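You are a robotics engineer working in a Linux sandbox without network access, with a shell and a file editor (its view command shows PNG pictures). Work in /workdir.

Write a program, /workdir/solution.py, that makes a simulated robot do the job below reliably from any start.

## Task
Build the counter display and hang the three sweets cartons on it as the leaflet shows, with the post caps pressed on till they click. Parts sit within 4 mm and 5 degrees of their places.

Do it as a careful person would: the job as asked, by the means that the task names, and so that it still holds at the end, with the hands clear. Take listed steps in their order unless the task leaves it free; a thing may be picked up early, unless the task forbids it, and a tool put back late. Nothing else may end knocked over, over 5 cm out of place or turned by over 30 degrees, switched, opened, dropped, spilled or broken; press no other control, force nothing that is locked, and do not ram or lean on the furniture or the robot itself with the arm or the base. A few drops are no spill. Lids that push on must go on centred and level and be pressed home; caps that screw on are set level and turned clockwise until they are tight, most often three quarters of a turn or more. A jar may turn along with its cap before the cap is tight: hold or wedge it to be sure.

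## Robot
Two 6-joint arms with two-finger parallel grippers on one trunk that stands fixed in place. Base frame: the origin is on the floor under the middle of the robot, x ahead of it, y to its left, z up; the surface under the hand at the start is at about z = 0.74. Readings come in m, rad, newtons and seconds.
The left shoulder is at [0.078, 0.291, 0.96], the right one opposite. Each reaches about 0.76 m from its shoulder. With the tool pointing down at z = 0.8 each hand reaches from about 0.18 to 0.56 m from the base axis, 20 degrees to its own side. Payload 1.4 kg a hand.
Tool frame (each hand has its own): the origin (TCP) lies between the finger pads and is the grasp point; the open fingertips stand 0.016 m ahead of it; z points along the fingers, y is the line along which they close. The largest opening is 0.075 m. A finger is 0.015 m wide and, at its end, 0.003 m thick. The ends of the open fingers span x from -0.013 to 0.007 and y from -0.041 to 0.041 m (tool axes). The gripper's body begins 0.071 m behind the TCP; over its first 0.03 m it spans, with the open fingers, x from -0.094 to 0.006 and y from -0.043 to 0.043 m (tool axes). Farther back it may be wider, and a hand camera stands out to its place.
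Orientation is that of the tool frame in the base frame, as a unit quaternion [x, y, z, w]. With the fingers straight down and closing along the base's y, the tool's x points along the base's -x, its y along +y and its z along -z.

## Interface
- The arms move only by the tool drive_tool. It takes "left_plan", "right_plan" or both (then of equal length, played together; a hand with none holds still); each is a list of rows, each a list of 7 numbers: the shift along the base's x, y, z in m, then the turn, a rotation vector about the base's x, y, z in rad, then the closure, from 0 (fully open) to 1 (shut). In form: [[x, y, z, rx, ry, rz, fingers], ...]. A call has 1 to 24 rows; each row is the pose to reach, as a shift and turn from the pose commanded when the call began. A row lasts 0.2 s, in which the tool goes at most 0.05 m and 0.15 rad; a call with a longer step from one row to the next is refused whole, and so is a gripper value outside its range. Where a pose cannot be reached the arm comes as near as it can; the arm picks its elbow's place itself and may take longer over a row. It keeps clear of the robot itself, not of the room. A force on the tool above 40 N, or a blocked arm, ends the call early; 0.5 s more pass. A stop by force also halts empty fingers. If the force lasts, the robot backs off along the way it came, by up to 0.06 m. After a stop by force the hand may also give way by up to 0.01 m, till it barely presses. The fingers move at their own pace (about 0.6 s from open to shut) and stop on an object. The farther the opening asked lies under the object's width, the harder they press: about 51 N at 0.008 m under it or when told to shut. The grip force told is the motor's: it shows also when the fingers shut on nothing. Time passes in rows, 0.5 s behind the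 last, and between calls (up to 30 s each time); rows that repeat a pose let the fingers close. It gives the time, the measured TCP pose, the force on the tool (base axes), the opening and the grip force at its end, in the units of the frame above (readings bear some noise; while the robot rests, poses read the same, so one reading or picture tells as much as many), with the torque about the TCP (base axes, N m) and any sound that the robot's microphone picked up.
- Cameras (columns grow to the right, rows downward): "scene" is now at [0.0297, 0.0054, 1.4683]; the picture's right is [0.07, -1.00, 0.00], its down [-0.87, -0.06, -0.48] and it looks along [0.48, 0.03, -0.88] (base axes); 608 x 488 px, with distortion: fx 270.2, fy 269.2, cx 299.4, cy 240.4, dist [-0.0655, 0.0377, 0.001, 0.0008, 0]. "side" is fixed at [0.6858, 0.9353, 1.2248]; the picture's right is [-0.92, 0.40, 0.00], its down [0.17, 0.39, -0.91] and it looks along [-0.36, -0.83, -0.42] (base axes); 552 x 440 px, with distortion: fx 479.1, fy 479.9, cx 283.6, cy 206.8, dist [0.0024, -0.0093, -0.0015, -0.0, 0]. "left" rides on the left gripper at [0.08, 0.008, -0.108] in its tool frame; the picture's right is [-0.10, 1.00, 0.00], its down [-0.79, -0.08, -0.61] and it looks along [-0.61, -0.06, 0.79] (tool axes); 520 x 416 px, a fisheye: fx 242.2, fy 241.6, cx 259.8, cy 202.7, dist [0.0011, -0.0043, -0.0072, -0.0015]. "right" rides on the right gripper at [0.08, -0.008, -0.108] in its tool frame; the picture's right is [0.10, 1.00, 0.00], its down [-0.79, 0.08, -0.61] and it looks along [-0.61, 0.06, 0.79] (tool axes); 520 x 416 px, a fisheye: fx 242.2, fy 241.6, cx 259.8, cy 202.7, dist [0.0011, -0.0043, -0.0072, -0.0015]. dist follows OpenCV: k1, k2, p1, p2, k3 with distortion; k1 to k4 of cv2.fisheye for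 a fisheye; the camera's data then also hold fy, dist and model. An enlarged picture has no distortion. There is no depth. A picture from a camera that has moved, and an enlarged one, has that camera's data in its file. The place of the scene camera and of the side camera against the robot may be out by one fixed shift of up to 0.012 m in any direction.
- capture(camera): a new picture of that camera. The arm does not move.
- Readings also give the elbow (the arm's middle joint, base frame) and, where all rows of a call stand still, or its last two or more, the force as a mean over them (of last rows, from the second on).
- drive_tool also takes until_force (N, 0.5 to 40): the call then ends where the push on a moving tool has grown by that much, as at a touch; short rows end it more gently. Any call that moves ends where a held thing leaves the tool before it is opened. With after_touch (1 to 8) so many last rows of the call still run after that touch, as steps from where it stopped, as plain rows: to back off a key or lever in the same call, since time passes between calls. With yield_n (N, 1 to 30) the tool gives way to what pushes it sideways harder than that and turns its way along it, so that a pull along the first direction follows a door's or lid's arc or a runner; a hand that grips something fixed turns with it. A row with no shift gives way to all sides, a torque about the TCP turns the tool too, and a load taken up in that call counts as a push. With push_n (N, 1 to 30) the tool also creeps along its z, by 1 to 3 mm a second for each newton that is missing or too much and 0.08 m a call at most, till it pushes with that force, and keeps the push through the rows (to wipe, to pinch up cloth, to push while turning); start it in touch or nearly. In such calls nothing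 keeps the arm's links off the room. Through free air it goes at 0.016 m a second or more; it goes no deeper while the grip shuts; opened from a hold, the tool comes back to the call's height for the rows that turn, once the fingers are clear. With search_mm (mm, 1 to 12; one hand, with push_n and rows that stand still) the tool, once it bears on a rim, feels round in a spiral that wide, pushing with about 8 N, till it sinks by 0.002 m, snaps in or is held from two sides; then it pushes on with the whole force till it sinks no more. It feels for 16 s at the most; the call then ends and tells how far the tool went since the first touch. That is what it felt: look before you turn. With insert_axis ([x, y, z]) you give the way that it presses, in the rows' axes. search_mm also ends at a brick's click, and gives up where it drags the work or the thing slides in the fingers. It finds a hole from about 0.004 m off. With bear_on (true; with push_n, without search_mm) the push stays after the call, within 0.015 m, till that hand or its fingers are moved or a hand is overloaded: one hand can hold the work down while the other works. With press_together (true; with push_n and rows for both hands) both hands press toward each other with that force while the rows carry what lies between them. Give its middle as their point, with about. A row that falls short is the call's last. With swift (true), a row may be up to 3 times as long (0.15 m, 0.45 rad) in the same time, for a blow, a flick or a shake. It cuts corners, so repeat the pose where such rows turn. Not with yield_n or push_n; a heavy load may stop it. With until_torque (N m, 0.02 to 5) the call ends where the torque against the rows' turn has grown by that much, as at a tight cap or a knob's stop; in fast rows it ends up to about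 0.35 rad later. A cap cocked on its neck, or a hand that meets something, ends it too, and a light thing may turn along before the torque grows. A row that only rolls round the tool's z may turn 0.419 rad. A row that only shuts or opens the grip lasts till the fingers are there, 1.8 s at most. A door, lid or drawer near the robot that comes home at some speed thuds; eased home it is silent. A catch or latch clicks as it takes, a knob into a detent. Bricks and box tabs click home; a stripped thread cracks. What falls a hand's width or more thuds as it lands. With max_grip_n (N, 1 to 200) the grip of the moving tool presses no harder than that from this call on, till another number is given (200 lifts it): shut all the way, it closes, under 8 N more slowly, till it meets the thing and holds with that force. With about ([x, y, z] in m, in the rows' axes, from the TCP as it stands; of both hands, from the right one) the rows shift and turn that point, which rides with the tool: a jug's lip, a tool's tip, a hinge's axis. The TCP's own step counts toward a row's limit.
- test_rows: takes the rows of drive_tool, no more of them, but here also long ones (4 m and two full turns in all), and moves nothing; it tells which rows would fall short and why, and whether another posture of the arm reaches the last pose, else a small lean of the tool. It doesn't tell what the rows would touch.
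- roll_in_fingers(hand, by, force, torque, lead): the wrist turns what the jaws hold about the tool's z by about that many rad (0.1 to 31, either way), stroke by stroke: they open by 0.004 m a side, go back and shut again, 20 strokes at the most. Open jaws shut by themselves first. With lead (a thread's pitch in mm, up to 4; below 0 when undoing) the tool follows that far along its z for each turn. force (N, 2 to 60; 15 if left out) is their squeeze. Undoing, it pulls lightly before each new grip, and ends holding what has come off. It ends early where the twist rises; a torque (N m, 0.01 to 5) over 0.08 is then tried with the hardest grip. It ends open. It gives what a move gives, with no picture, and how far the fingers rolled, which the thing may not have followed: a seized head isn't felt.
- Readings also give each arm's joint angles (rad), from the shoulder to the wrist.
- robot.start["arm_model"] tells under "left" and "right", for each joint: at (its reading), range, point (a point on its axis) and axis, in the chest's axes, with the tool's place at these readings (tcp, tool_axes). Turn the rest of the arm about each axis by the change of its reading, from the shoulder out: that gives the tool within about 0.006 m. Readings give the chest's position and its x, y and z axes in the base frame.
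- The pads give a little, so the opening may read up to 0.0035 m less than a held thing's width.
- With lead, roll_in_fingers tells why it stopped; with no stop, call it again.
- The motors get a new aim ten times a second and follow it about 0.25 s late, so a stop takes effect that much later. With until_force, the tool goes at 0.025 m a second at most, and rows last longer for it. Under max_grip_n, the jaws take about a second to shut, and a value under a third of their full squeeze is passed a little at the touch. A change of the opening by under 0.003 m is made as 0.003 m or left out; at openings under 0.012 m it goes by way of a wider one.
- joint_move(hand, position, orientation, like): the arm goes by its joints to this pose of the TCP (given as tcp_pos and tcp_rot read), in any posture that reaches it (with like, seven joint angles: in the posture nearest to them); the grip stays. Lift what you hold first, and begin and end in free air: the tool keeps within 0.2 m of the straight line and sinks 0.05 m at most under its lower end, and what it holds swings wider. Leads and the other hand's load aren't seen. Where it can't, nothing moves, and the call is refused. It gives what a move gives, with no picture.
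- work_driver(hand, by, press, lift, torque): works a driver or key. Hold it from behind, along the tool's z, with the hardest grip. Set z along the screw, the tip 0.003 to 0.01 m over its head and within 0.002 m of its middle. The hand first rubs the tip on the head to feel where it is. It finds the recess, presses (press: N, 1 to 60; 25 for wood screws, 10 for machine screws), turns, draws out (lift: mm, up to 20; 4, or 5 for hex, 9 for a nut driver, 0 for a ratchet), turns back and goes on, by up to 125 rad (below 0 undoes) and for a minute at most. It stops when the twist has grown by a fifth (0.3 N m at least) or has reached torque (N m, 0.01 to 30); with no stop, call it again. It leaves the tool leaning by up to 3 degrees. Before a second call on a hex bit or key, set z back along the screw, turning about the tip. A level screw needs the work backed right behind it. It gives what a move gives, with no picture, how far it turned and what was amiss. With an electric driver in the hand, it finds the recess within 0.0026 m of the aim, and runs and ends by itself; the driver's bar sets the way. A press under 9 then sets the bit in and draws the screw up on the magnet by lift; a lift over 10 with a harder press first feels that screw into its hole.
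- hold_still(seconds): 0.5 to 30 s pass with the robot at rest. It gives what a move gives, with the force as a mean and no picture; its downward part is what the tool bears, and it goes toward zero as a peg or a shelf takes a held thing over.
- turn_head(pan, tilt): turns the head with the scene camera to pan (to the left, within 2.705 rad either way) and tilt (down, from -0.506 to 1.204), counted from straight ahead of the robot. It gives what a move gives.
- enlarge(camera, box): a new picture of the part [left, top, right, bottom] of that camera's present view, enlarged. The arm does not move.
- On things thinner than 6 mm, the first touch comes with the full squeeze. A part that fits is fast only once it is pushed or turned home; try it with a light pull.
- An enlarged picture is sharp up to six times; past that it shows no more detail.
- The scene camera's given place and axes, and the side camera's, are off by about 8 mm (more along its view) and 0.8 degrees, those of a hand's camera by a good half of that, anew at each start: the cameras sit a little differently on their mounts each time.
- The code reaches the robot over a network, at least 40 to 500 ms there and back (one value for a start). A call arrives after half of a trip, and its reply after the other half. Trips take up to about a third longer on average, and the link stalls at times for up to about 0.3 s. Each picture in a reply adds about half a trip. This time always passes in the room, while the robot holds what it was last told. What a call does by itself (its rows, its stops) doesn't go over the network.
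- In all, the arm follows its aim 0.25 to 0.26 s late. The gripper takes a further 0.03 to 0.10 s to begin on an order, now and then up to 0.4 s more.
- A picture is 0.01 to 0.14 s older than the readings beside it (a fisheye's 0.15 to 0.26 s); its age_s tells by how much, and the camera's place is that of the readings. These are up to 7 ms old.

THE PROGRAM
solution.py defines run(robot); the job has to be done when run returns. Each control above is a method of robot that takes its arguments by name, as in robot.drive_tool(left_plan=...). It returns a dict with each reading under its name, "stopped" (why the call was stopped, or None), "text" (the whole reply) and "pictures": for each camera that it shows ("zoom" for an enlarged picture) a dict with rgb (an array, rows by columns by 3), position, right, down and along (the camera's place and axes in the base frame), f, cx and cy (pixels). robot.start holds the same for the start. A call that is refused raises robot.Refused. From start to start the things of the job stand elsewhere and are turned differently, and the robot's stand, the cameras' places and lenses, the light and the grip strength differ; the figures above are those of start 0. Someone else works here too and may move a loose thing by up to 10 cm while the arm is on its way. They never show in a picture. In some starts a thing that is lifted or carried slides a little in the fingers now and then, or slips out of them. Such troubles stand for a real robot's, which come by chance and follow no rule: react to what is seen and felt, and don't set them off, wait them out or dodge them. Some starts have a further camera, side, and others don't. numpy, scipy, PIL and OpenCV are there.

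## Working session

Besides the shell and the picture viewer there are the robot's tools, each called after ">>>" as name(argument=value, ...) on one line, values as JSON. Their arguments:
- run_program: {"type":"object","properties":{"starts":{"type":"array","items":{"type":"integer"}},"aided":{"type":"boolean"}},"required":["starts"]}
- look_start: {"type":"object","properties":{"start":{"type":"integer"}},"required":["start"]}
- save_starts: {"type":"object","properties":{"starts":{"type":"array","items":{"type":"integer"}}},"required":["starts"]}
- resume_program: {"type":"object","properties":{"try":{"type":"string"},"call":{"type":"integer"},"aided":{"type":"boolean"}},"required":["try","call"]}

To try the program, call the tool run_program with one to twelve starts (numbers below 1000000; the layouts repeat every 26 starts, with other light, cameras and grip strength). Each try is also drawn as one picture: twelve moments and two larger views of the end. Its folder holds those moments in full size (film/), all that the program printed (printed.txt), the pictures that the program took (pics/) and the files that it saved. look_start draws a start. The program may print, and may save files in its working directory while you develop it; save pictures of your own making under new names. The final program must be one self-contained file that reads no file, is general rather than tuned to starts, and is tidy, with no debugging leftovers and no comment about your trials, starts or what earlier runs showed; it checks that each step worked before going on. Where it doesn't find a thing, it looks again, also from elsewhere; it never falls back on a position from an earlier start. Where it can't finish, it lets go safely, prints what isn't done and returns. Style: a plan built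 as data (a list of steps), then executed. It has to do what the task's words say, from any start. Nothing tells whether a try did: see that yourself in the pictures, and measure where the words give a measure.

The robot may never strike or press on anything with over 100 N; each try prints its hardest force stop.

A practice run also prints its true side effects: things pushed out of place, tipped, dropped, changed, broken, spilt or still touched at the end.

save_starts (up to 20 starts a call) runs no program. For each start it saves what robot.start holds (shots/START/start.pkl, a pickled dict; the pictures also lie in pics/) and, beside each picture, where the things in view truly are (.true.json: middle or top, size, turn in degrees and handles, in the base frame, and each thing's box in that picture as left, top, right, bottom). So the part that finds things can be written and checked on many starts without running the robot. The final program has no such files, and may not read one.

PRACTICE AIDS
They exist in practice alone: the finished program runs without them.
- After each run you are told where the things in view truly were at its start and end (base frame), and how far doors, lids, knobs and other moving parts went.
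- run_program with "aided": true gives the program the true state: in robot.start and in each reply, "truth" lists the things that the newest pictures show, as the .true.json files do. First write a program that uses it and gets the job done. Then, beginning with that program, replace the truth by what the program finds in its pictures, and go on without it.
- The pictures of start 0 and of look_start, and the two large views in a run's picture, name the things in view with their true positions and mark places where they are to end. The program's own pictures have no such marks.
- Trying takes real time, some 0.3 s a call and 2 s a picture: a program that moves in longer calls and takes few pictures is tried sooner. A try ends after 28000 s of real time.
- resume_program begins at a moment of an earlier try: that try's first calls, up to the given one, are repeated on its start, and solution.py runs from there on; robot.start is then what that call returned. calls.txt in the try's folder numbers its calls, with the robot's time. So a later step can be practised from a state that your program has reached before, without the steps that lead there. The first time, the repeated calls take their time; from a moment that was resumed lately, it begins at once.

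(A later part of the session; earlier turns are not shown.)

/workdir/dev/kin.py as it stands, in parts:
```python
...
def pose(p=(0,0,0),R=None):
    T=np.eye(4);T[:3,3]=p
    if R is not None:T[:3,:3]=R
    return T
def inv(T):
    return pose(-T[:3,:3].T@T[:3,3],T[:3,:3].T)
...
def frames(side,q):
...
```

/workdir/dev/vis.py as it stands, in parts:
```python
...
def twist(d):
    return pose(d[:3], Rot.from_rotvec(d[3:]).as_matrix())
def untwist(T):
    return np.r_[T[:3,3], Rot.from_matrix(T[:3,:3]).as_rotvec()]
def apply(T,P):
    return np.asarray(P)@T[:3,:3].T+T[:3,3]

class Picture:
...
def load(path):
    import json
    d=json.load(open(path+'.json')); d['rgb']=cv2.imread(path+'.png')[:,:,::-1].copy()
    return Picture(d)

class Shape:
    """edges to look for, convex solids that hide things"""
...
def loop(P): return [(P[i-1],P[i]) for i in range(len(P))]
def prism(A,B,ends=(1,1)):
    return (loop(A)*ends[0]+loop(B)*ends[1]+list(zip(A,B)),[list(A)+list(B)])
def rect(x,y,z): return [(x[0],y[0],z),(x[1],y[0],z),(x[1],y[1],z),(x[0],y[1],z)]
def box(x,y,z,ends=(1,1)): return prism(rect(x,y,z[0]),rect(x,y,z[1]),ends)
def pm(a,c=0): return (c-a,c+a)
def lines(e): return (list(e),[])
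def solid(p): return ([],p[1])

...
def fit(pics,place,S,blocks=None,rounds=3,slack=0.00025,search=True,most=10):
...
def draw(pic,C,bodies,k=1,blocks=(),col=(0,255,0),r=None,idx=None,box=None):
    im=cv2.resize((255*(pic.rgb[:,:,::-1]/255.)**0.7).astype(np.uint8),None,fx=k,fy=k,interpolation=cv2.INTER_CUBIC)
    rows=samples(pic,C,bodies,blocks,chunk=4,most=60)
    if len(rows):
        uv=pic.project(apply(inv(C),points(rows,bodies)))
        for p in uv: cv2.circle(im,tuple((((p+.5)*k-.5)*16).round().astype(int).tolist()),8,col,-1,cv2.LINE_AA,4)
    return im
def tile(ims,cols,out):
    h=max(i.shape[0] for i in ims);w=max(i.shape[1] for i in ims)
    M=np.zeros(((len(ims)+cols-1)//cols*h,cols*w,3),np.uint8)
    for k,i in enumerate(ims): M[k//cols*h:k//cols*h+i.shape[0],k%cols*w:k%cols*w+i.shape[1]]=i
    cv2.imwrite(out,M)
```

```bash
cd /workdir; ls runs; cat runs/006_start3/printed.txt
```

```text
003_start4
004_start4
005_start3
006_start3
006_start9
left 0 2.4 3.6 [] [-0.4 -0.4  0.2  0.1  0.1  0.5] [ 1.  -0.1 -0.4 -0.2 -0.3 -0.5] [-0.1  0.4 -0.5 -0.2 -0.1 -0.3] [0.3 0.3 0.5 0.3 0.2 0.1] [-0.9, -0.4, -0.4]
left 1 9.4 8.1 [] [-0.4  0.2  0.2 -0.2 -0.2  0.3] [-0.1 -0.3 -0.6  0.1  0.3 -0.1] [-0.2  0.4 -0.2  0.2 -0.1 -0. ] [-0.2  0.4 -0.2  0.2 -0.1 -0. ] [0.4, 0.2, -1.4]
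left 2 18.4 13.4 [] [ 1.7 -1.1  2.  -0.3 -0.  -0.5] [ 0.1 -0.  -1.1  0.3  0.1  0.3] [-0.4  0.6 -0.3 -0.  -0.2  0.3] [-0.2 -0.3  0.1 -0.  -0.2 -0.1] [0.1, 0.8, -0.3]
left 3 25.4 17.9 [] [-3.2 -0.   2.4  0.   0.1 -0.4] [ 1.3 -1.3 -0.8  0.   0.1  0. ] [-0.2  0.7 -0.9  0.2  0.4  0.2] [ 1.1  0.6 -0.6 -0.3 -0.2  0.1] [1.1, -0.8, 0.4]
left 4 32.8 22.6 [] [ 0.4  1.8 -1.3  0.5 -0.2  0.4] [ 0.  -0.4 -0.5 -0.  -0.2 -0.1] [ 0.9 -0.1  1.4 -0.3  0.1 -0.1] [-1.3 -1.   0.3 -0.3  0.3 -0.1] [0.2, -0.5, 0.1]
left 5 40.6 27.2 [] [ 0.  -0.1  1.3  0.2 -0.   0.2] [-0.2 -0.  -0.6  0.2 -0.1  0.1] [ 1.  -0.4 -0.1 -0.1 -0.1 -0.3] [ 0.5  0.2 -0.1 -0.1 -0.2 -0.2] [0.5, 0.4, 0.2]
left 6 47.5 30.3 [] [-0.8 -1.1  0.1 -0.2  0.1  0.5] [0.6, -0.9, 1.4]
left 7 51.2 34.6 [] [-1.1  0.7 -0.3 -0.3  0.2 -0.5] [0.7, 0.2, 0.7]
left 8 54.2 38.0 [] [ 1.4 -0.4  1.2  0.  -0.6  0.5] [-2.3, -0.2, -0.6]
left 9 57.8 41.8 [] [-0.5  1.8 -2.4  0.3  0.5 -0.5] [0.0, -0.9, -0.2]
left 10 62.1 46.3 [] [-0.5 -0.5  2.6 -0.1 -0.6  0.4] [-1.2, 0.1, -0.7]
left 11 67.4 51.1 [] [ 0.7 -0.6 -2.1  0.2  0.1  0.6] [-1.2, -0.4, 0.3]
left 12 70.5 55.3 [] [-1.3 -0.5  1.   0.1 -0.2 -0.7] [0.1, 0.2, -0.4]
left 13 73.7 58.2 [] [ 1.4  0.7 -0.8  0.2 -0.9  0.5] [-1.8, 0.4, -0.3]
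left 14 77.2 62.4 [] [-0.2  0.4 -0.3 -0.8  0.4 -0.2] [0.3, -0.8, 0.3]
left 15 80.3 65.8 [] [-0.1  0.9  2.   0.1 -0.5  0. ] [-2.9, 0.4, -0.7]
left 16 83.3 69.5 [] [-0.8 -2.1  0.5 -0.1  0.2  0. ] [2.1, -0.1, 0.6]
left 17 86.9 72.7 [] [-2.2 -2.7 -1.9  0.1  0.1 -0.1] [0.1, -0.2, -0.1]
left 18 92.3 79.0 [] [ 2.5  2.6  1.4 -0.   0.3  0.1] [-1.9, 0.6, -0.3]
left 19 96.0 83.0 [] [-0.4 -0.8 -0.7  0.1  0.1 -0.3] [1.0, 0.0, -0.3]
left 20 100.0 86.6 [] [-0.1 -0.2  0.8  0.   0.1 -0.3] [-0.8, 0.2, -1.4]
left 21 103.7 89.8 [] [-0.2 -1.7 -0.5 -0.1 -0.1  0.5] [0.4, 0.4, 0.5]
right 0 109.8 97.7 [] [-0.   1.9  0.2  0.1  0.1  0.3] [-0.5 -0.7 -1.  -0.  -0.2 -0.2] [ 0.3 -0.7  0.2 -0.  -0.4 -0.2] [ 0.9  0.1  0.3 -0.   0.  -0.2] [-0.7, -0.8, 0.3]
right 1 118.8 102.9 [] [ 0.4 -0.   1.1 -0.1 -0.5  0.1] [-0.  -0.6 -0.7 -0.   0.3 -0.2] [-0.1 -0.4 -0.2 -0.1  0.2  0.3] [-0.4  0.5 -0.2 -0.1 -0.2 -0.1] [-0.5, 0.7, 0.3]
right 2 126.9 108.3 [] [-2.  -0.8  0.8 -0.1 -0.   0.2] [ 0.7  0.6 -0.9 -0.1  0.  -0.1] [ 0.7  0.6 -0.9 -0.1  0.  -0.1] [ 0.3 -0.2 -0.1 -0.1  0.  -0.2] [1.0, -0.2, 0.4]
right 3 135.2 113.3 [] [ 0.2  0.2 -0.   0.5 -0.2  0.4] [-0.3  0.5 -0.1  0.1  0.  -0.1] [ 0.3 -0.2 -0.1  0.1 -0.  -0.2] [ 0.1 -0.7  0.2 -0.   0.1 -0.2] [-0.2, 0.2, -0.7]
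right 4 141.9 117.5 [] [-0.7  0.6 -1.2 -0.1 -0.4 -0. ] [-0.1  1.1  0.5 -0.  -0.1  0.4] [ 0.3 -0.3 -0.   0.   0.2 -0. ] [ 0.3 -0.3 -0.   0.   0.2 -0. ] [0.7, -0.2, 0.0]
right 5 149.2 122.5 [] [ 0.5 -0.7  0.  -0.1 -0.2 -0.2] [ 0.3  0.6  0.2 -0.   0.   0.2] [-0.7 -1.3 -1.  -0.2  0.3  0.2] [-0.2  0.2 -0.1  0.2 -0.1 -0.1] [-0.1, -0.6, -0.7]
right 6 157.2 125.1 [] [ 1.6 -0.1  0.6 -0.1  0.   0. ] [0.3, -0.5, 0.6]
right 7 160.4 127.5 [] [-0.   0.6  0.2 -0.2 -0.3 -0.3] [-3.2, -0.1, -0.7]
right 8 165.7 131.4 [] [-0.8 -0.5  0.1 -0.7  0.   0. ] [1.3, 1.1, 0.4]
right 9 170.1 134.7 [] [-0.1  0.9 -1.1  0.  -0.4  0.5] [-1.3, 0.9, -0.2]
right 10 174.2 138.4 [] [-0.7  0.2  1.2  0.   0.  -0.1] [0.2, 0.1, -0.2]
right 11 178.5 142.9 [] [ 1.5 -1.7  0.2  0.1 -0.1 -0.6] [0.0, 0.2, -0.8]
right 12 181.4 145.5 [] [-2.6  1.5  1.5  0.  -0.1  0.2] [0.0, -0.5, -0.6]
right 13 184.2 148.2 [] [ 3.  -1.4  0.1 -0.  -0.3  0.2] [-1.5, -1.1, -0.1]
right 14 187.7 150.8 [] [ 0.3  1.7 -1.3  0.2  0.4 -0.1] [-0.3, -0.6, -0.5]
right 15 190.5 154.0 [] [-1.7  0.2 -2.2 -0.2  0.1  0.1] [0.8, 0.8, 1.0]
right 16 193.9 157.7 [] [-0.1 -1.9  1.1 -0.2  0.2 -0.4] [0.8, 0.6, 0.0]
right 17 196.8 161.5 [] [ 1.7 -0.2  0.4  0.2 -0.6  0.5] [-0.6, -0.3, 0.0]
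right 18 201.7 165.6 [] [-0.9  0.5  2.   0.3 -0.6 -0.5] [-0.6, -0.6, 0.2]
right 19 205.4 168.7 [] [-0.7 -0.3 -1.4  0.2  0.2  0. ] [-0.2, 0.3, 0.0]
right 20 207.6 171.4 [] [ 0.   1.  -0.1 -0.1 -0.2  0.2] [-1.2, -1.2, -0.7]
right 21 212.4 175.4 [] [ 0.2 -0.2 -1.2 -0.4  0.1 -0.1] [0.2, -0.2, 0.3]
time_s: 212.4
left_tcp_pos: [0.2787, 0.435, 1.0116]
left_tcp_rot: [-0.002, 1.0, 0.002, -0.001]
left_force: [-0.2, 0.1, -0.1]
left_wrist_torque: [-0.01, 0.02, -0.02]
left_width: 0.075
left_finger_force: 0.0
left_joint angles: [-0.473, 0.094, 0.0, 1.602, 1.445, 1.574, -0.469]
left_elbow: [0.1, 0.3201, 1.2231]
right_tcp_pos: [0.4057, -0.3251, 0.9617]
right_tcp_rot: [0.689, -0.669, 0.012, -0.279]
right_force: [0.2, -0.2, 0.3]
right_wrist_torque: [0.01, 0.02, -0.01]
right_width: 0.075
right_finger_force: 0.1
right_joint angles: [-0.162, -0.059, 0.0, 2.016, 0.82, 1.129, -1.681]
right_elbow: [0.0639, -0.3009, 1.2241]
right joints allow a turn about the tool's z of: [4.014, -0.349]
chest position: [-0.0002, -0.0, 0.96]
chest axes: [[1.0, 0.0, 0.0], [0.0, 1.0, 0.0], [0.0, 0.0, 1.0]]
head pan, tilt: [-0.047, 0.806]
```

```bash
cd /workdir/dev; cat > mdl.py <<'E'
from vis import *
def mm(*pieces):
    return Shape(*[([np.array(e,float)/1000 for e in p[0]],[np.array(v,float)/1000 for v in p[1]]) for p in pieces])
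def disc(c,r,a,b,n=6):
    return loop([np.array(c)+r*(np.cos(t)*a+np.sin(t)*b) for t in np.arange(n)*2*np.pi/n])
D=dict(hx=21.,hy=23.5,hz=30.,rkx=11.5,rkz=15.,rky=70.,rax=0.,rat=3.,ray=95.,rayc=-290.,raz=50.,pz=10.,pb=2.,sx=25.,sy=120.,sa=14.,sb=16.,sz=45.,ln=10.,gw=3.6,gd=6.6,ny=68.,nw=11.,nz=77.,hz0=15.,sl=45.,bz=9.,px=65.,py=150.)
def build(D=D):
    g=type('G',(),D)
    M={}
    M['board']=mm(box(pm(180,-30),pm(450),(-g.bz,0)),
        *[box(pm(g.hx,95),pm(g.hy,y),(0,g.hz)) for y in (-230,-320)],
        *[box((x+s*4,x+s*g.rkx),pm(g.rky,315),(0,g.rkz)) for x in (-120,-30,60) for s in (-1,1)],
        box(pm(g.rat,g.rax),pm(g.ray,g.rayc),(0,g.raz)))
    M['foot']=mm(box(pm(g.px),pm(g.py),(g.pb,g.pz)),*[box(pm(g.sa,g.sx),pm(g.sb,s*g.sy),(g.pz,g.sz)) for s in (-1,1)])
    M['post']=mm(box((-10,-g.gw),pm(12),(0,250)),box((g.gw,10),pm(12),(0,250)),solid(box(pm(g.gw+1),pm(12-g.gd),(0,250))),
        *[lines(loop([(x,-2.5,z-5.5),(x,2.5,z-5.5),(x,2.5,z+5.5),(x,-2.5,z+5.5)])) for x in (-10.1,10.1) for z in g.sl+20*np.arange(9)])
    holes=[lines(disc((x,y,z),2.5,Y,Z,4)) for x in (-3.1,3.1) for y in range(-90,91,20) for z in g.hz0+np.array([0,20,40])]
    M['plain']=mm(box(pm(3),pm(114),(0,70)))
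    M['sign']=mm(box(pm(3),pm(114),(0,50)))
    ys=[-114,-g.ny-g.nw,-g.ny+g.nw,-g.nw,g.nw,g.ny-g.nw,g.ny+g.nw,114]
    outline=[(-114,0)]+[(y,z) for i,y in enumerate(ys) for z in ((85,) if i in(0,7) else (85,g.nz) if i%2 else (g.nz,85))]+[(114,0)]
    M['notched']=mm(lines(prism([(-3,y,z) for y,z in outline],[(3,y,z) for y,z in outline])[0]),solid(box(pm(3),pm(114),(0,g.nz))),*[solid(box(pm(3),ys[i:i+2],(70,85))) for i in (0,2,4,6)])
    return M
def start_scene(M,K):
    at=lambda *p:K@pose(np.array(p)/1000)
    return [(M['board'],K),(M['foot'],K),(M['post'],at(95,-230,0)),(M['post'],at(95,-320,0)),(M['sign'],at(-120,315,0)),(M['plain'],at(-30,315,0)),(M['notched'],at(60,315,0))]
def kit_of(truth):
    c=[t['centre'] for t in truth if t['name']=='plain pegboard'][0]
    return pose([c[0]+.03,c[1]-.315,.749])
E
cat > t3.py <<'E'
from mdl import *
import pickle,sys,time
np.set_printoptions(precision=1,suppress=True,linewidth=150)
run=sys.argv[1]
log=pickle.load(open(f'../runs/{run}/log.pkl','rb'))
K=kit_of(log[0][2]['truth']);M=build();B=start_scene(M,K)
out=[];ims=[]
for name,kw,r in log:
    if 'left_tcp_pos' in r: last=r
    if name!='capture': continue
    h=kw['camera'];p=Picture(r['pictures'][h])
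    T=pose(last[h+'_tcp_pos'],Rot.from_quat(last[h+'_tcp_rot']).as_matrix());E=inv(T)@p.read
    hand=Shape(solid(box((-.094,.006),(-.06,.06),(-.12,-.071))),*[solid(prism(rect((-.013,.007),(s*.0375,s*.041),.016),rect((-.06,.007),(s*.0375,s*.06),-.071))) for s in (-1,1)])
    f=fit([p],lambda x:([T@twist(x)@E],B),[.008]*3+[.045]*3,blocks=lambda x:[(hand,T@twist(x))],slack=0.0005,rounds=2)
    T1=T@twist(f['x'])
    f=fit([p],lambda x:([T1@twist(x)@E],B),[.005]*3+[.015]*3,blocks=lambda x:[(hand,T1@twist(x))],slack=0.0004)
    T1=T1@twist(f['x']);d=untwist(inv(T)@T1);sd=np.sqrt(np.diag(np.linalg.inv(f['H'])))
    print(h,len(f['match']),'%.2f'%f['match'].mean(),(T1[:3,3]-T[:3,3])*1000,np.degrees(d[3:]),sd[:3]*1000)
    out.append((h,np.array(last[h+'_joint angles'])[[0,1,3,4,5,6]],T,T1,f['H'],f['match'].mean(),len(f['match']),E))
    ims.append(draw(p,T1@E,B,blocks=[(hand,T1)]))
pickle.dump(out,open(run+'.pkl','wb'))
tile(ims[0:44:8],3,'/tmp/a.png')
E
python3 t3.py 006_start9 >/dev/null; python3 t3.py 006_start3
```

```text
left 235 0.48 [ 4.3 -7.8 -9.3] [ 3.3  1.8 -0.2] [0.3 0.3 0.3]
left 215 0.47 [ 0.2 -4.6 -8. ] [3.8 1.2 0.7] [0.4 0.4 0.5]
left 202 0.51 [ 3.4 13.2 -9.2] [-3.2  0.4  1.7] [0.6 0.8 0.8]
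left 191 0.56 [  5.1  13.8 -11.7] [-3.3 -0.3  3.3] [0.5 0.6 0.4]
left 134 0.45 [ 2.5  7.9 -5.6] [-2.7  1.3  1.2] [1.  0.8 1. ]
left 231 0.42 [ 5.2 -7.6 -5.8] [2.5 2.8 0. ] [0.6 0.6 0.6]
left 205 0.46 [ 1.2 -3.7 -8.4] [ 2.8  2.4 -0.1] [0.6 0.7 0.6]
left 267 0.42 [ 3.4  7.6 -9.3] [-1.1  3.   2.5] [0.5 0.5 0.6]
left 304 0.45 [ 2.5 -3.4 -5.7] [2.4 3.1 1.3] [0.4 0.4 0.3]
left 154 0.46 [ 6.6 10.4 -9.8] [-1.4  3.4  1.7] [0.6 0.9 0.8]
left 166 0.45 [  3.4   3.1 -10.9] [-2.4  2.9  1.6] [0.8 0.6 0.5]
left 154 0.53 [ 0.7  2.  -9. ] [3.8 2.  0.9] [0.3 0.5 0.4]
left 221 0.50 [  3.5  -1.8 -11. ] [2.8 3.  1.7] [0.4 0.3 0.3]
left 181 0.45 [ 2.3  0.5 -9.3] [1.1 3.8 0.2] [0.5 0.5 0.5]
left 265 0.44 [  5.8   8.5 -13.2] [-2.8  1.8  2.2] [0.4 0.5 0.4]
left 221 0.48 [ 3.   2.6 -5.8] [-1.   3.4  1.1] [0.5 0.4 0.3]
left 225 0.43 [ 4.2 -5.6 -5.7] [1.9 3.5 1.3] [0.6 0.6 0.7]
left 149 0.47 [ 2.7  9.4 -6.2] [-2.4  1.7  2.4] [0.5 0.5 0.5]
left 153 0.47 [-0.8 -4.5 -9. ] [ 3.8  1.4 -0.3] [0.6 0.4 0.5]
left 222 0.49 [ 3.2 -2.6 -6.8] [2.2 3.6 1.2] [0.3 0.3 0.4]
left 181 0.50 [ 4.2 16.  -8.7] [-3.  -0.3  2.3] [0.8 0.8 0.9]
left 233 0.38 [ 6.3 -6.7 -8.6] [1.6 3.6 0.6] [0.6 0.6 0.7]
right 211 0.60 [-1.9 -4.1 -0. ] [1.1 1.2 1.1] [0.9 0.6 0.8]
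right 240 0.58 [-1.1 -5.3 -2.7] [0.3 1.  1.3] [0.5 0.6 0.9]
right 273 0.57 [-0.4 -0.7  2.5] [-0.6  0.2  1.8] [0.6 0.4 0.4]
right 130 0.57 [-1.8 -4.2 -1. ] [1.1 0.8 1.1] [1.  0.6 1.2]
right 233 0.48 [-3.2 -2.2 -2.5] [1.  0.6 1. ] [0.9 0.7 0.6]
right 239 0.55 [-2.  -3.7 -2.2] [0.4 1.2 1.1] [0.4 0.4 0.3]
right 168 0.56 [-2.5 -4.8 -2. ] [0.9 0.8 1. ] [1.1 0.8 1.1]
right 173 0.54 [ 0.9 -1.8  2.3] [0.3 1.2 1.7] [0.4 0.5 0.3]
right 266 0.58 [-3.1 -2.5 -0.5] [-0.3 -0.4  1.7] [0.3 0.3 0.4]
right 126 0.62 [-0.1 -0.2  1.5] [-0.5  0.6  1.5] [0.7 0.4 0.6]
right 17 0.73 [ 10.9  -2.9 -13.3] [-0.4  1.5  1.3] [1.6 3.1 1.6]
right 221 0.58 [-3.  -0.5 -0.5] [-0.   0.6  1.4] [0.9 0.5 0.9]
right 310 0.61 [-2.8 -2.3 -1.8] [-0.1  0.9  1.1] [0.5 0.3 0.3]
right 192 0.55 [-0.7 -2.  -1.7] [0.7 0.8 1.5] [0.4 0.7 0.8]
right 212 0.54 [-2.8  0.2  0.1] [-0.1  0.5  1.6] [1.  0.5 1.1]
right 210 0.51 [-2.  -1.9 -1.7] [0.6 1.  1.2] [0.7 0.6 0.7]
right 159 0.57 [-1.5  0.8 -1.3] [-0.5  0.7  1.5] [0.8 0.9 1. ]
right 161 0.62 [-2.6 -3.3 -0.9] [0.4 1.1 1.2] [0.8 0.7 1.1]
right 115 0.61 [-0.2 -1.7 -0.4] [-0.5  0.9  1.4] [1.  0.9 0.6]
right 244 0.54 [-3.  -1.  -1.8] [0.3 0.8 1.2] [0.8 0.6 0.9]
right 213 0.53 [-1.4 -2.2 -2.1] [0.4 0.6 1.6] [0.9 0.6 1. ]
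right 258 0.56 [-2.7  0.6  0.5] [ 0.2 -0.9  1.8] [0.4 0.4 0.5]
```

View /tmp/a.png

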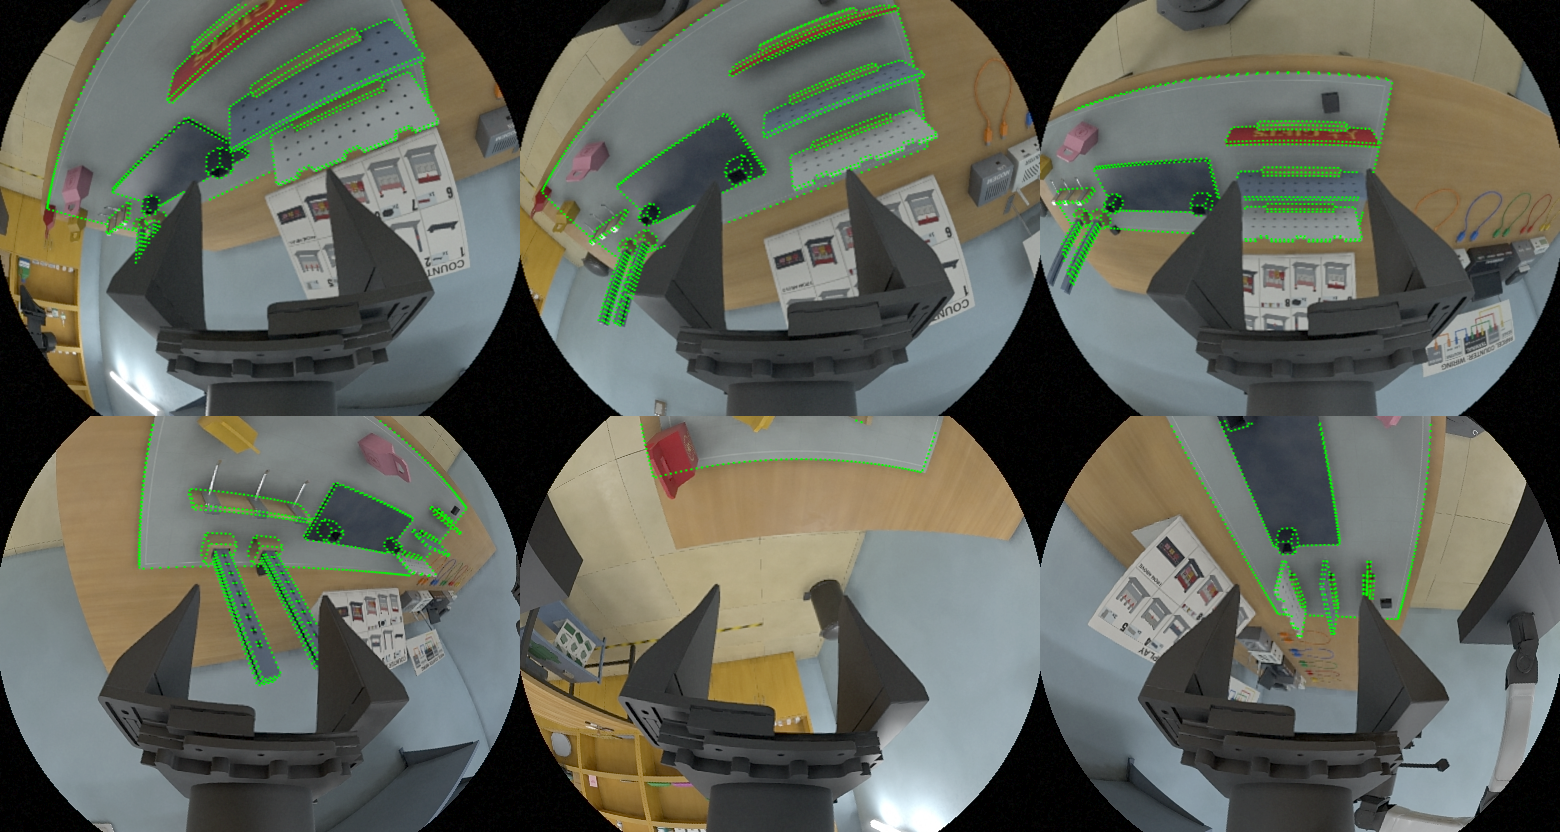

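```bash
cd /workdir/dev; cat > t4.py <<'E'
from mdl import *
import pickle,sys
from scipy.optimize import least_squares
np.set_printoptions(precision=2,suppress=True,linewidth=170)
AX=[Z,Y,Y,Y,X,Z]
def gravity(h,q):
    F=frames(h,q);s=1 if h=='left' else -1
    ms=[(1,1.2,apply(F[1],[0,0,.13])),(2,1.0,apply(F[2],[.12,0,.05])),(3,.45,apply(F[3],[0.01,0,-.06])),(4,.4,apply(F[4],[0,0,-.035])),(5,.6,apply(F[5],[-.04,0,-.085]))]
    O=[f[:3,3] for f in F];O[5]=O[4]
    A=[-s*Z,F[1][:3,1],F[2][:3,1],F[3][:3,1],s*F[4][:3,0],s*F[4][:3,2]]
    return np.array([sum(np.cross(c-O[j],-Z*9.81*m)@A[j] for k,m,c in ms if k>=j) for j in range(6)])
if __name__=='__main__':
 for run in sys.argv[1:]:
  data=pickle.load(open(run+'.pkl','rb'))
  for h in ('left','right'):
    d=[x for x in data if x[0]==h and x[6]>60]
    qs=np.array([ik(h,x[2]) for x in d]);G=np.array([gravity(h,q) for q in qs])
    prev=np.vstack([qs[:1],qs[:-1]]);sg=np.sign(qs-prev)
    for use in ('oe','oeg','oegs','oegb','oegk','oegB','oegkB','oegc'):
        def un(x):
            out={};i=0
            for k in use:
                n=12 if k=='c' else 6
                out[k]=x[i:i+n];i+=n
            return out
        sig=dict(o=[.05]*6,e=[.004]*3+[.007]*3,g=[.01,.005,.005,.02,.03,.1],s=[.01]*6,b=[.005]*6,k=[.02]*6,B=[.004]*3+[.005]*3,c=[.02]*12)
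        S=np.concatenate([sig[k] for k in use])
        def res(x,raw=False):
            p=un(x*S);R=[]
            for i,(dd,q) in enumerate(zip(d,qs)):
                qq=q+p['o']+p.get('g',0)*G[i]+p.get('s',0)*np.tanh(G[i]/0.05)+p.get('b',0)*sg[i]+p.get('k',0)*(q-[0,.5,1.5,1,1.57,0])
                if 'c' in p: qq=qq+p['c'][:6]*np.sin(q)+p['c'][6:]*np.cos(q)
                T=fk(h,qq)@twist(p['e'])
                if 'B' in p: T=pose([0,0,.96])@twist(p['B'])@pose([0,0,-.96])@T
                e=untwist(inv(dd[3])@T)
                R.append(e if raw else np.linalg.cholesky(dd[4]).T@e)
            return np.array(R) if raw else np.r_[np.concatenate(R),x]
        r=least_squares(res,np.zeros(len(S)));e=res(r.x,True)
        print(run,h,use,'chi2/n %.1f'%(2*r.cost/6/len(d)),e[:,:3].std(0)*1000,np.degrees(e[:,3:].std(0)))
        if use in('oeg','oegb'):
            for k,v in un(r.x*S).items(): print('     ',k,np.degrees(v) if k!='e' else np.r_[v[:3]*1000,np.degrees(v[3:])])
E
python3 t4.py 006_start3 006_start9
```

```text
006_start3 left oe chi2/n 165.2 [1.91 3.82 3.19] [0.29 0.28 0.21]
006_start3 left oeg chi2/n 100.4 [2.13 3.96 2.45] [0.39 0.48 0.16]
      o [-0.72  4.16 -9.46  4.81 -0.53 -1.91]
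      e [-6.87 -1.27  6.43  0.69 -0.14  0.05]
      g [ 0.   -0.14  1.13 -0.75 -0.28  8.8 ]
006_start3 left oegs chi2/n 99.2 [2.12 3.94 2.4 ] [0.39 0.49 0.17]
006_start3 left oegb chi2/n 64.8 [2.04 3.55 2.66] [0.45 0.48 0.31]
      o [-0.55  4.48 -8.06  4.86 -0.44 -1.75]
      e [-5.88 -1.02  6.22  0.72 -0.3   0.04]
      g [ 0.   -0.14  0.78 -0.36 -0.07 32.75]
      b [-0.28  0.04  0.08  0.01 -0.06 -0.04]
006_start3 left oegk chi2/n 46.4 [2.27 3.3  2.69] [0.5  0.5  0.37]
006_start3 left oegB chi2/n 9.1 [0.9  0.9  0.71] [0.14 0.14 0.12]
006_start3 left oegkB chi2/n 8.5 [0.9  0.89 0.74] [0.15 0.15 0.11]
006_start3 left oegc chi2/n 40.7 [2.23 3.22 2.74] [0.5  0.52 0.36]
006_start3 right oe chi2/n 34.9 [1.8  1.35 1.27] [0.41 0.41 0.13]
006_start3 right oeg chi2/n 26.3 [1.65 1.41 1.54] [0.37 0.41 0.13]
      o [-0.87  0.05 -3.59  1.16 -1.28  0.83]
      e [-1.19  1.11 -2.44  0.62  0.16  0.01]
      g [ 0.    0.04  0.61 -0.44 -0.2  23.38]
006_start3 right oegs chi2/n 22.6 [1.54 1.29 1.55] [0.35 0.39 0.13]
006_start3 right oegb chi2/n 23.2 [1.72 1.26 1.52] [0.36 0.39 0.15]
      o [-0.78  0.21 -2.4   0.89 -1.24  0.9 ]
      e [-1.48  0.43 -3.26  0.56  0.23  0.01]
      g [ 0.    0.03  0.4  -0.19 -0.61 21.8 ]
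      b [-0.04  0.06  0.04  0.01 -0.08 -0.03]
006_start3 right oegk chi2/n 21.3 [1.7  1.35 1.44] [0.37 0.37 0.13]
006_start3 right oegB chi2/n 10.9 [0.98 0.91 0.55] [0.13 0.2  0.1 ]
006_start3 right oegkB chi2/n 10.1 [0.97 0.95 0.55] [0.15 0.19 0.1 ]
006_start3 right oegc chi2/n 19.5 [1.62 1.23 1.56] [0.35 0.35 0.13]
006_start9 left oe chi2/n 30.6 [2.64 1.67 0.87] [0.36 0.76 0.32]
006_start9 left oeg chi2/n 27.7 [2.59 1.4  0.8 ] [0.31 0.77 0.3 ]
      o [ 0.3  -0.05  0.7  -0.22  1.01 -0.63]
      e [-2.32  0.86 -4.59  0.2  -0.95  0.01]
      g [ 0.    0.02 -0.15  0.31 -0.1  29.27]
006_start9 left oegs chi2/n 27.4 [2.6 1.4 0.8] [0.31 0.77 0.3 ]
006_start9 left oegb chi2/n 24.1 [2.57 1.29 0.8 ] [0.28 0.77 0.29]
      o [ 0.33 -0.32  0.3  -0.15  1.03 -0.62]
      e [-2.54  1.1  -3.79  0.23 -0.88  0.  ]
      g [-0.    0.03 -0.06  0.28  0.05 25.43]
      b [-0.07 -0.    0.02  0.02 -0.01 -0.15]
006_start9 left oegk chi2/n 26.1 [2.58 1.63 0.85] [0.33 0.77 0.31]
006_start9 left oegB chi2/n 23.1 [2.57 0.78 0.75] [0.13 0.75 0.29]
006_start9 left oegkB chi2/n 20.7 [2.34 0.97 0.93] [0.2  0.68 0.28]
006_start9 left oegc chi2/n 23.3 [2.63 1.7  0.85] [0.34 0.76 0.31]
006_start9 right oe chi2/n 78.9 [2.32 2.32 1.82] [0.3  0.35 0.14]
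006_start9 right oeg chi2/n 64.7 [2.44 2.19 1.59] [0.34 0.38 0.13]
      o [-0.18  1.35 -3.67  2.04  1.29  3.42]
      e [ 6.46 -0.51 -6.34  0.76  0.01  0.07]
      g [-0.   -0.04  0.48 -0.15 -0.92 12.55]
006_start9 right oegs chi2/n 60.0 [2.39 2.1  1.72] [0.31 0.38 0.12]
006_start9 right oegb chi2/n 44.8 [2.56 2.04 1.92] [0.4  0.37 0.18]
      o [-0.2   1.82 -2.37  1.98  1.23  3.39]
      e [ 5.6  -1.36 -7.17  0.62  0.07  0.08]
      g [ 0.   -0.05  0.17  0.26 -1.07  7.95]
      b [-0.15  0.02  0.02  0.02 -0.13  0.  ]
006_start9 right oegk chi2/n 34.7 [2.68 2.05 2.4 ] [0.43 0.37 0.23]
006_start9 right oegB chi2/n 11.4 [1.23 1.26 0.53] [0.16 0.22 0.13]
006_start9 right oegkB chi2/n 10.0 [1.17 1.18 0.7 ] [0.16 0.2  0.13]
006_start9 right oegc chi2/n 33.7 [2.76 2.06 2.46] [0.43 0.36 0.24]
```

```bash
cd /workdir/dev; cat > t5.py <<'E'
from mdl import *
import pickle,time
P='../runs/005_start3/pics/'
cams=pickle.load(open('cams3.pkl','rb'));K=pose([.515,.08,.749])
ps=[load(P+'%03d_zoom'%n) for n in [1,2,3,4,5,6,7,8,10,11]];pd=[load(P+'%03d_zoom'%n) for n in [13,14,15,16,17,19,20,21,22]]
keys=[k for k in D if k not in('hz0','ln')]
def place(x):
    d=dict(D)
    for k,v in zip(keys,x[12:]): d[k]=D[k]+v*1000
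    return [cams['scene']@twist(x[:6])]*len(ps)+[cams['side']@twist(x[6:12])]*len(pd),start_scene(build(d),K)
r=fit(ps+pd,place,[.002]*3+[.002]*3+[.002]*3+[.002]*3+[.0015]*len(keys),rounds=4,search=False,slack=.0004)
sd=np.sqrt(np.diag(np.linalg.inv(r['H'])))
print({k:(round(float(D[k]+v*1000),1),round(float(s*1000),1)) for k,v,s in zip(keys,r['x'][12:],sd[12:])})
C,B=place(r['x'])
pickle.dump({'scene':C[0],'side':C[-1]},open('cams3.pkl','wb'))
print(r['match'].mean())
tile([draw((ps+pd)[i],C[i],B) for i in (1,2,5,10,12,14)],3,'/tmp/a.png')
E
python3 t5.py
```

```text
{'hx': (21.5, 0.1), 'hy': (23.5, 0.1), 'hz': (30.1, 0.1), 'rkx': (11.6, 0.1), 'rkz': (17.3, 0.1), 'rky': (69.8, 0.1), 'rax': (0.1, 0.1), 'rat': (2.9, 0.0), 'ray': (94.8, 0.1), 'rayc': (-290.1, 0.1), 'raz': (49.9, 0.1), 'pz': (9.8, 0.1), 'pb': (2.5, 0.2), 'sx': (25.1, 0.1), 'sy': (120.1, 0.1), 'sa': (13.8, 0.1), 'sb': (15.7, 0.1), 'sz': (45.0, 0.1), 'gw': (3.4, 0.1), 'gd': (6.6, 1.5), 'ny': (69.7, 0.2), 'nw': (11.5, 0.2), 'nz': (76.9, 0.2), 'sl': (45.5, 0.1), 'bz': (7.8, 0.3), 'px': (64.5, 0.1), 'py': (149.8, 0.1)}
0.6544275561328647
```

View /tmp/a.png

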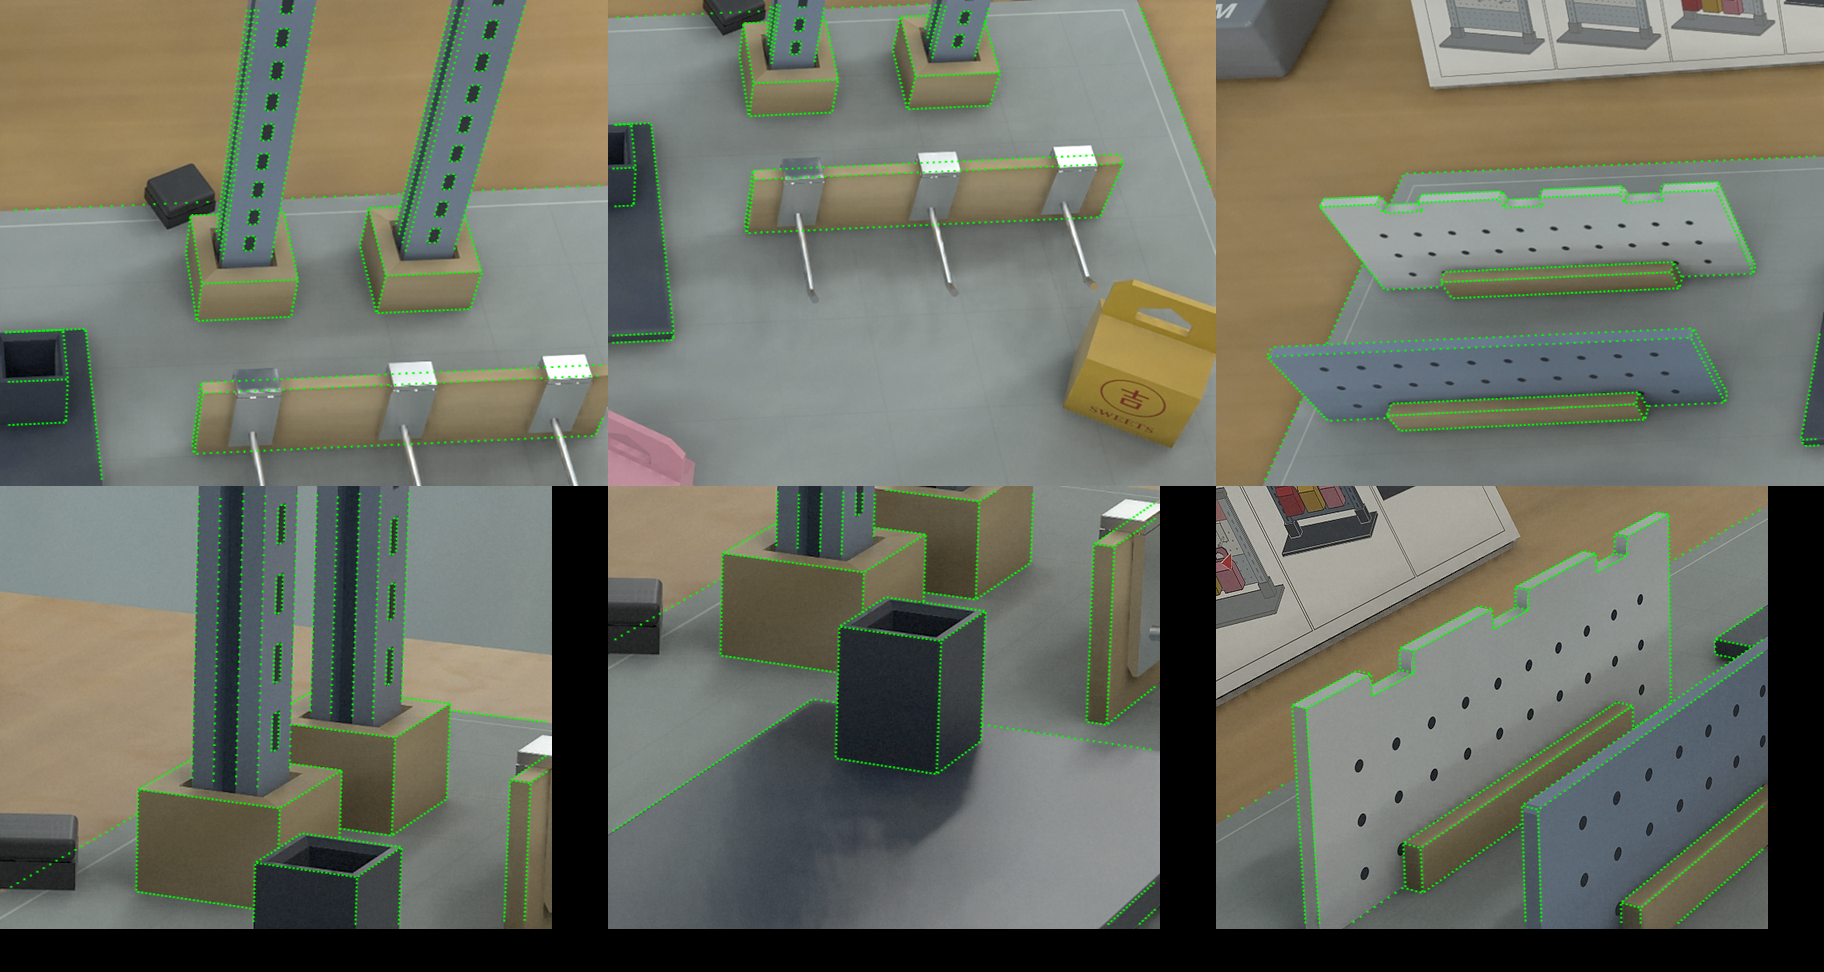

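```bash
cd /workdir/dev; sed -i "s/^D=dict.*/D=dict(hx=21.5,hy=23.5,hz=30.,rkx=11.7,rkz=17.5,rky=70.,rax=0.,rat=3.,ray=95.,rayc=-290.,raz=50.,pz=9.8,pb=2.3,sx=25.,sy=120.,sa=13.8,sb=15.8,sz=45.,ln=10.,gw=3.4,gd=7.,ny=70.,nw=11.3,nz=77.,hz0=15.,sl=45.3,bz=8.5,px=64.7,py=149.8)/" mdl.py
python3 t3.py 006_start9 >/dev/null; python3 t3.py 006_start3 >/dev/null
python3 - <<'E'
import re
s=open('t4.py').read()
s=s.replace("for use in ('oe','oeg','oegs','oegb','oegk','oegB','oegkB','oegc'):","for use in ('oeB','oeBg','oeBgs','oeBgb','oeBgk','oeBgc','oeBgbs'):")
s=s.replace("B=[.004]*3+[.005]*3","B=[.01]*3+[.03]*3").replace("g=[.01,.005,.005,.02,.03,.1]","g=[.01,.005,.005,.01,.01,.01]")
s=s.replace("r=least_squares(res,np.zeros(len(S)));e=res(r.x,True)","r=least_squares(res,np.zeros(len(S)),loss='soft_l1',f_scale=2);e=res(r.x,True)")
s=s.replace("e[:,:3].std(0)*1000,np.degrees(e[:,3:].std(0))","1.48*np.median(abs(e[:,:3]),0)*1000,1.48*np.degrees(np.median(abs(e[:,3:]),0))")
s=s.replace("if use in('oeg','oegb')","if use in('oeBgbs',)").replace("if k!='e'","if k not in 'eB'")
open('t4.py','w').write(s)
E
python3 t4.py 006_start3 006_start9
```

```text
006_start3 left oeB chi2/n 7.9 [1.23 1.   0.92] [0.21 0.13 0.13]
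006_start3 left oeBg chi2/n 7.2 [0.82 0.77 0.93] [0.12 0.15 0.13]
006_start3 left oeBgs chi2/n 6.6 [0.74 0.84 0.77] [0.11 0.13 0.13]
006_start3 left oeBgb chi2/n 6.6 [0.63 0.77 0.69] [0.13 0.08 0.12]
006_start3 left oeBgk chi2/n 6.8 [0.93 0.42 0.62] [0.06 0.13 0.1 ]
006_start3 left oeBgc chi2/n 6.2 [0.78 0.32 0.69] [0.06 0.1  0.12]
006_start3 left oeBgbs chi2/n 6.0 [0.6  0.69 0.79] [0.11 0.11 0.12]
      o [-1.01  0.72 -0.56  3.68 -0.6  -1.48]
      e [-4.17 -1.24  4.68  0.51 -0.13  0.04]
      B [ 9.16  1.66 -5.7   0.14 -0.79 -0.89]
      g [0.   0.03 0.04 0.28 0.44 0.03]
      b [-0.05 -0.03  0.04  0.04 -0.05 -0.06]
      s [ 0.    0.03 -0.02  0.21  0.05  0.76]
006_start3 right oeB chi2/n 5.9 [0.96 0.63 0.49] [0.11 0.21 0.14]
006_start3 right oeBg chi2/n 4.9 [0.68 0.71 0.41] [0.08 0.11 0.11]
006_start3 right oeBgs chi2/n 4.2 [0.59 0.82 0.32] [0.1  0.1  0.09]
006_start3 right oeBgb chi2/n 4.1 [0.86 0.72 0.29] [0.11 0.13 0.1 ]
006_start3 right oeBgk chi2/n 4.6 [0.67 0.8  0.36] [0.11 0.11 0.05]
006_start3 right oeBgc chi2/n 4.2 [0.76 0.96 0.36] [0.1  0.12 0.06]
006_start3 right oeBgbs chi2/n 3.6 [0.84 0.81 0.27] [0.1  0.12 0.11]
      o [-0.28  0.36 -0.04 -0.14 -1.18  1.21]
      e [-1.32 -0.24 -0.54  0.44  0.18  0.03]
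      B [ 1.33 -2.85  0.46 -0.02 -0.9   0.02]
      g [-0.    0.03  0.15  0.16  0.29  0.03]
      b [-0.05  0.    0.    0.01 -0.06 -0.07]
      s [ 0.    0.01 -0.    0.1   0.08  0.77]
006_start9 left oeB chi2/n 5.8 [0.76 0.91 0.61] [0.15 0.1  0.13]
006_start9 left oeBg chi2/n 5.1 [0.78 0.65 0.45] [0.13 0.15 0.1 ]
006_start9 left oeBgs chi2/n 4.8 [0.92 0.79 0.41] [0.1  0.15 0.1 ]
006_start9 left oeBgb chi2/n 3.5 [0.53 0.56 0.44] [0.12 0.11 0.12]
006_start9 left oeBgk chi2/n 4.6 [0.89 0.67 0.43] [0.13 0.1  0.11]
006_start9 left oeBgc chi2/n 4.3 [0.88 0.78 0.38] [0.16 0.15 0.13]
006_start9 left oeBgbs chi2/n 3.3 [0.48 0.5  0.38] [0.09 0.11 0.11]
      o [ 0.28  0.88 -0.75 -0.53  1.08 -0.78]
      e [-4.45  1.4  -3.64  0.24 -0.6   0.  ]
      B [-2.2  -1.98  0.41 -0.15 -0.94  0.18]
      g [0.   0.02 0.15 0.02 0.55 0.02]
      b [-0.11 -0.01  0.02  0.   -0.05 -0.1 ]
      s [ 0.    0.03 -0.03  0.08  0.03  0.38]
006_start9 right oeB chi2/n 5.6 [1.13 0.93 0.57] [0.18 0.24 0.13]
006_start9 right oeBg chi2/n 4.9 [0.94 1.17 0.47] [0.11 0.12 0.15]
006_start9 right oeBgs chi2/n 4.2 [0.84 0.95 0.48] [0.11 0.14 0.14]
006_start9 right oeBgb chi2/n 3.4 [0.96 1.06 0.55] [0.15 0.18 0.08]
006_start9 right oeBgk chi2/n 4.5 [0.84 1.24 0.76] [0.13 0.11 0.15]
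006_start9 right oeBgc chi2/n 4.4 [0.82 1.27 0.68] [0.12 0.1  0.16]
006_start9 right oeBgbs chi2/n 3.0 [1.02 1.01 0.6 ] [0.14 0.19 0.06]
      o [-0.09  0.5   0.23  0.92  1.28  3.69]
      e [ 5.47 -2.33 -3.64  0.44  0.02  0.08]
      B [ 4.37 -3.83  3.47  0.19 -0.73  0.52]
      g [-0.    0.03  0.09  0.33  0.74 -0.01]
      b [-0.07 -0.02  0.    0.03 -0.06 -0.07]
      s [-0.    0.02  0.01  0.28  0.11 -0.1 ]
```

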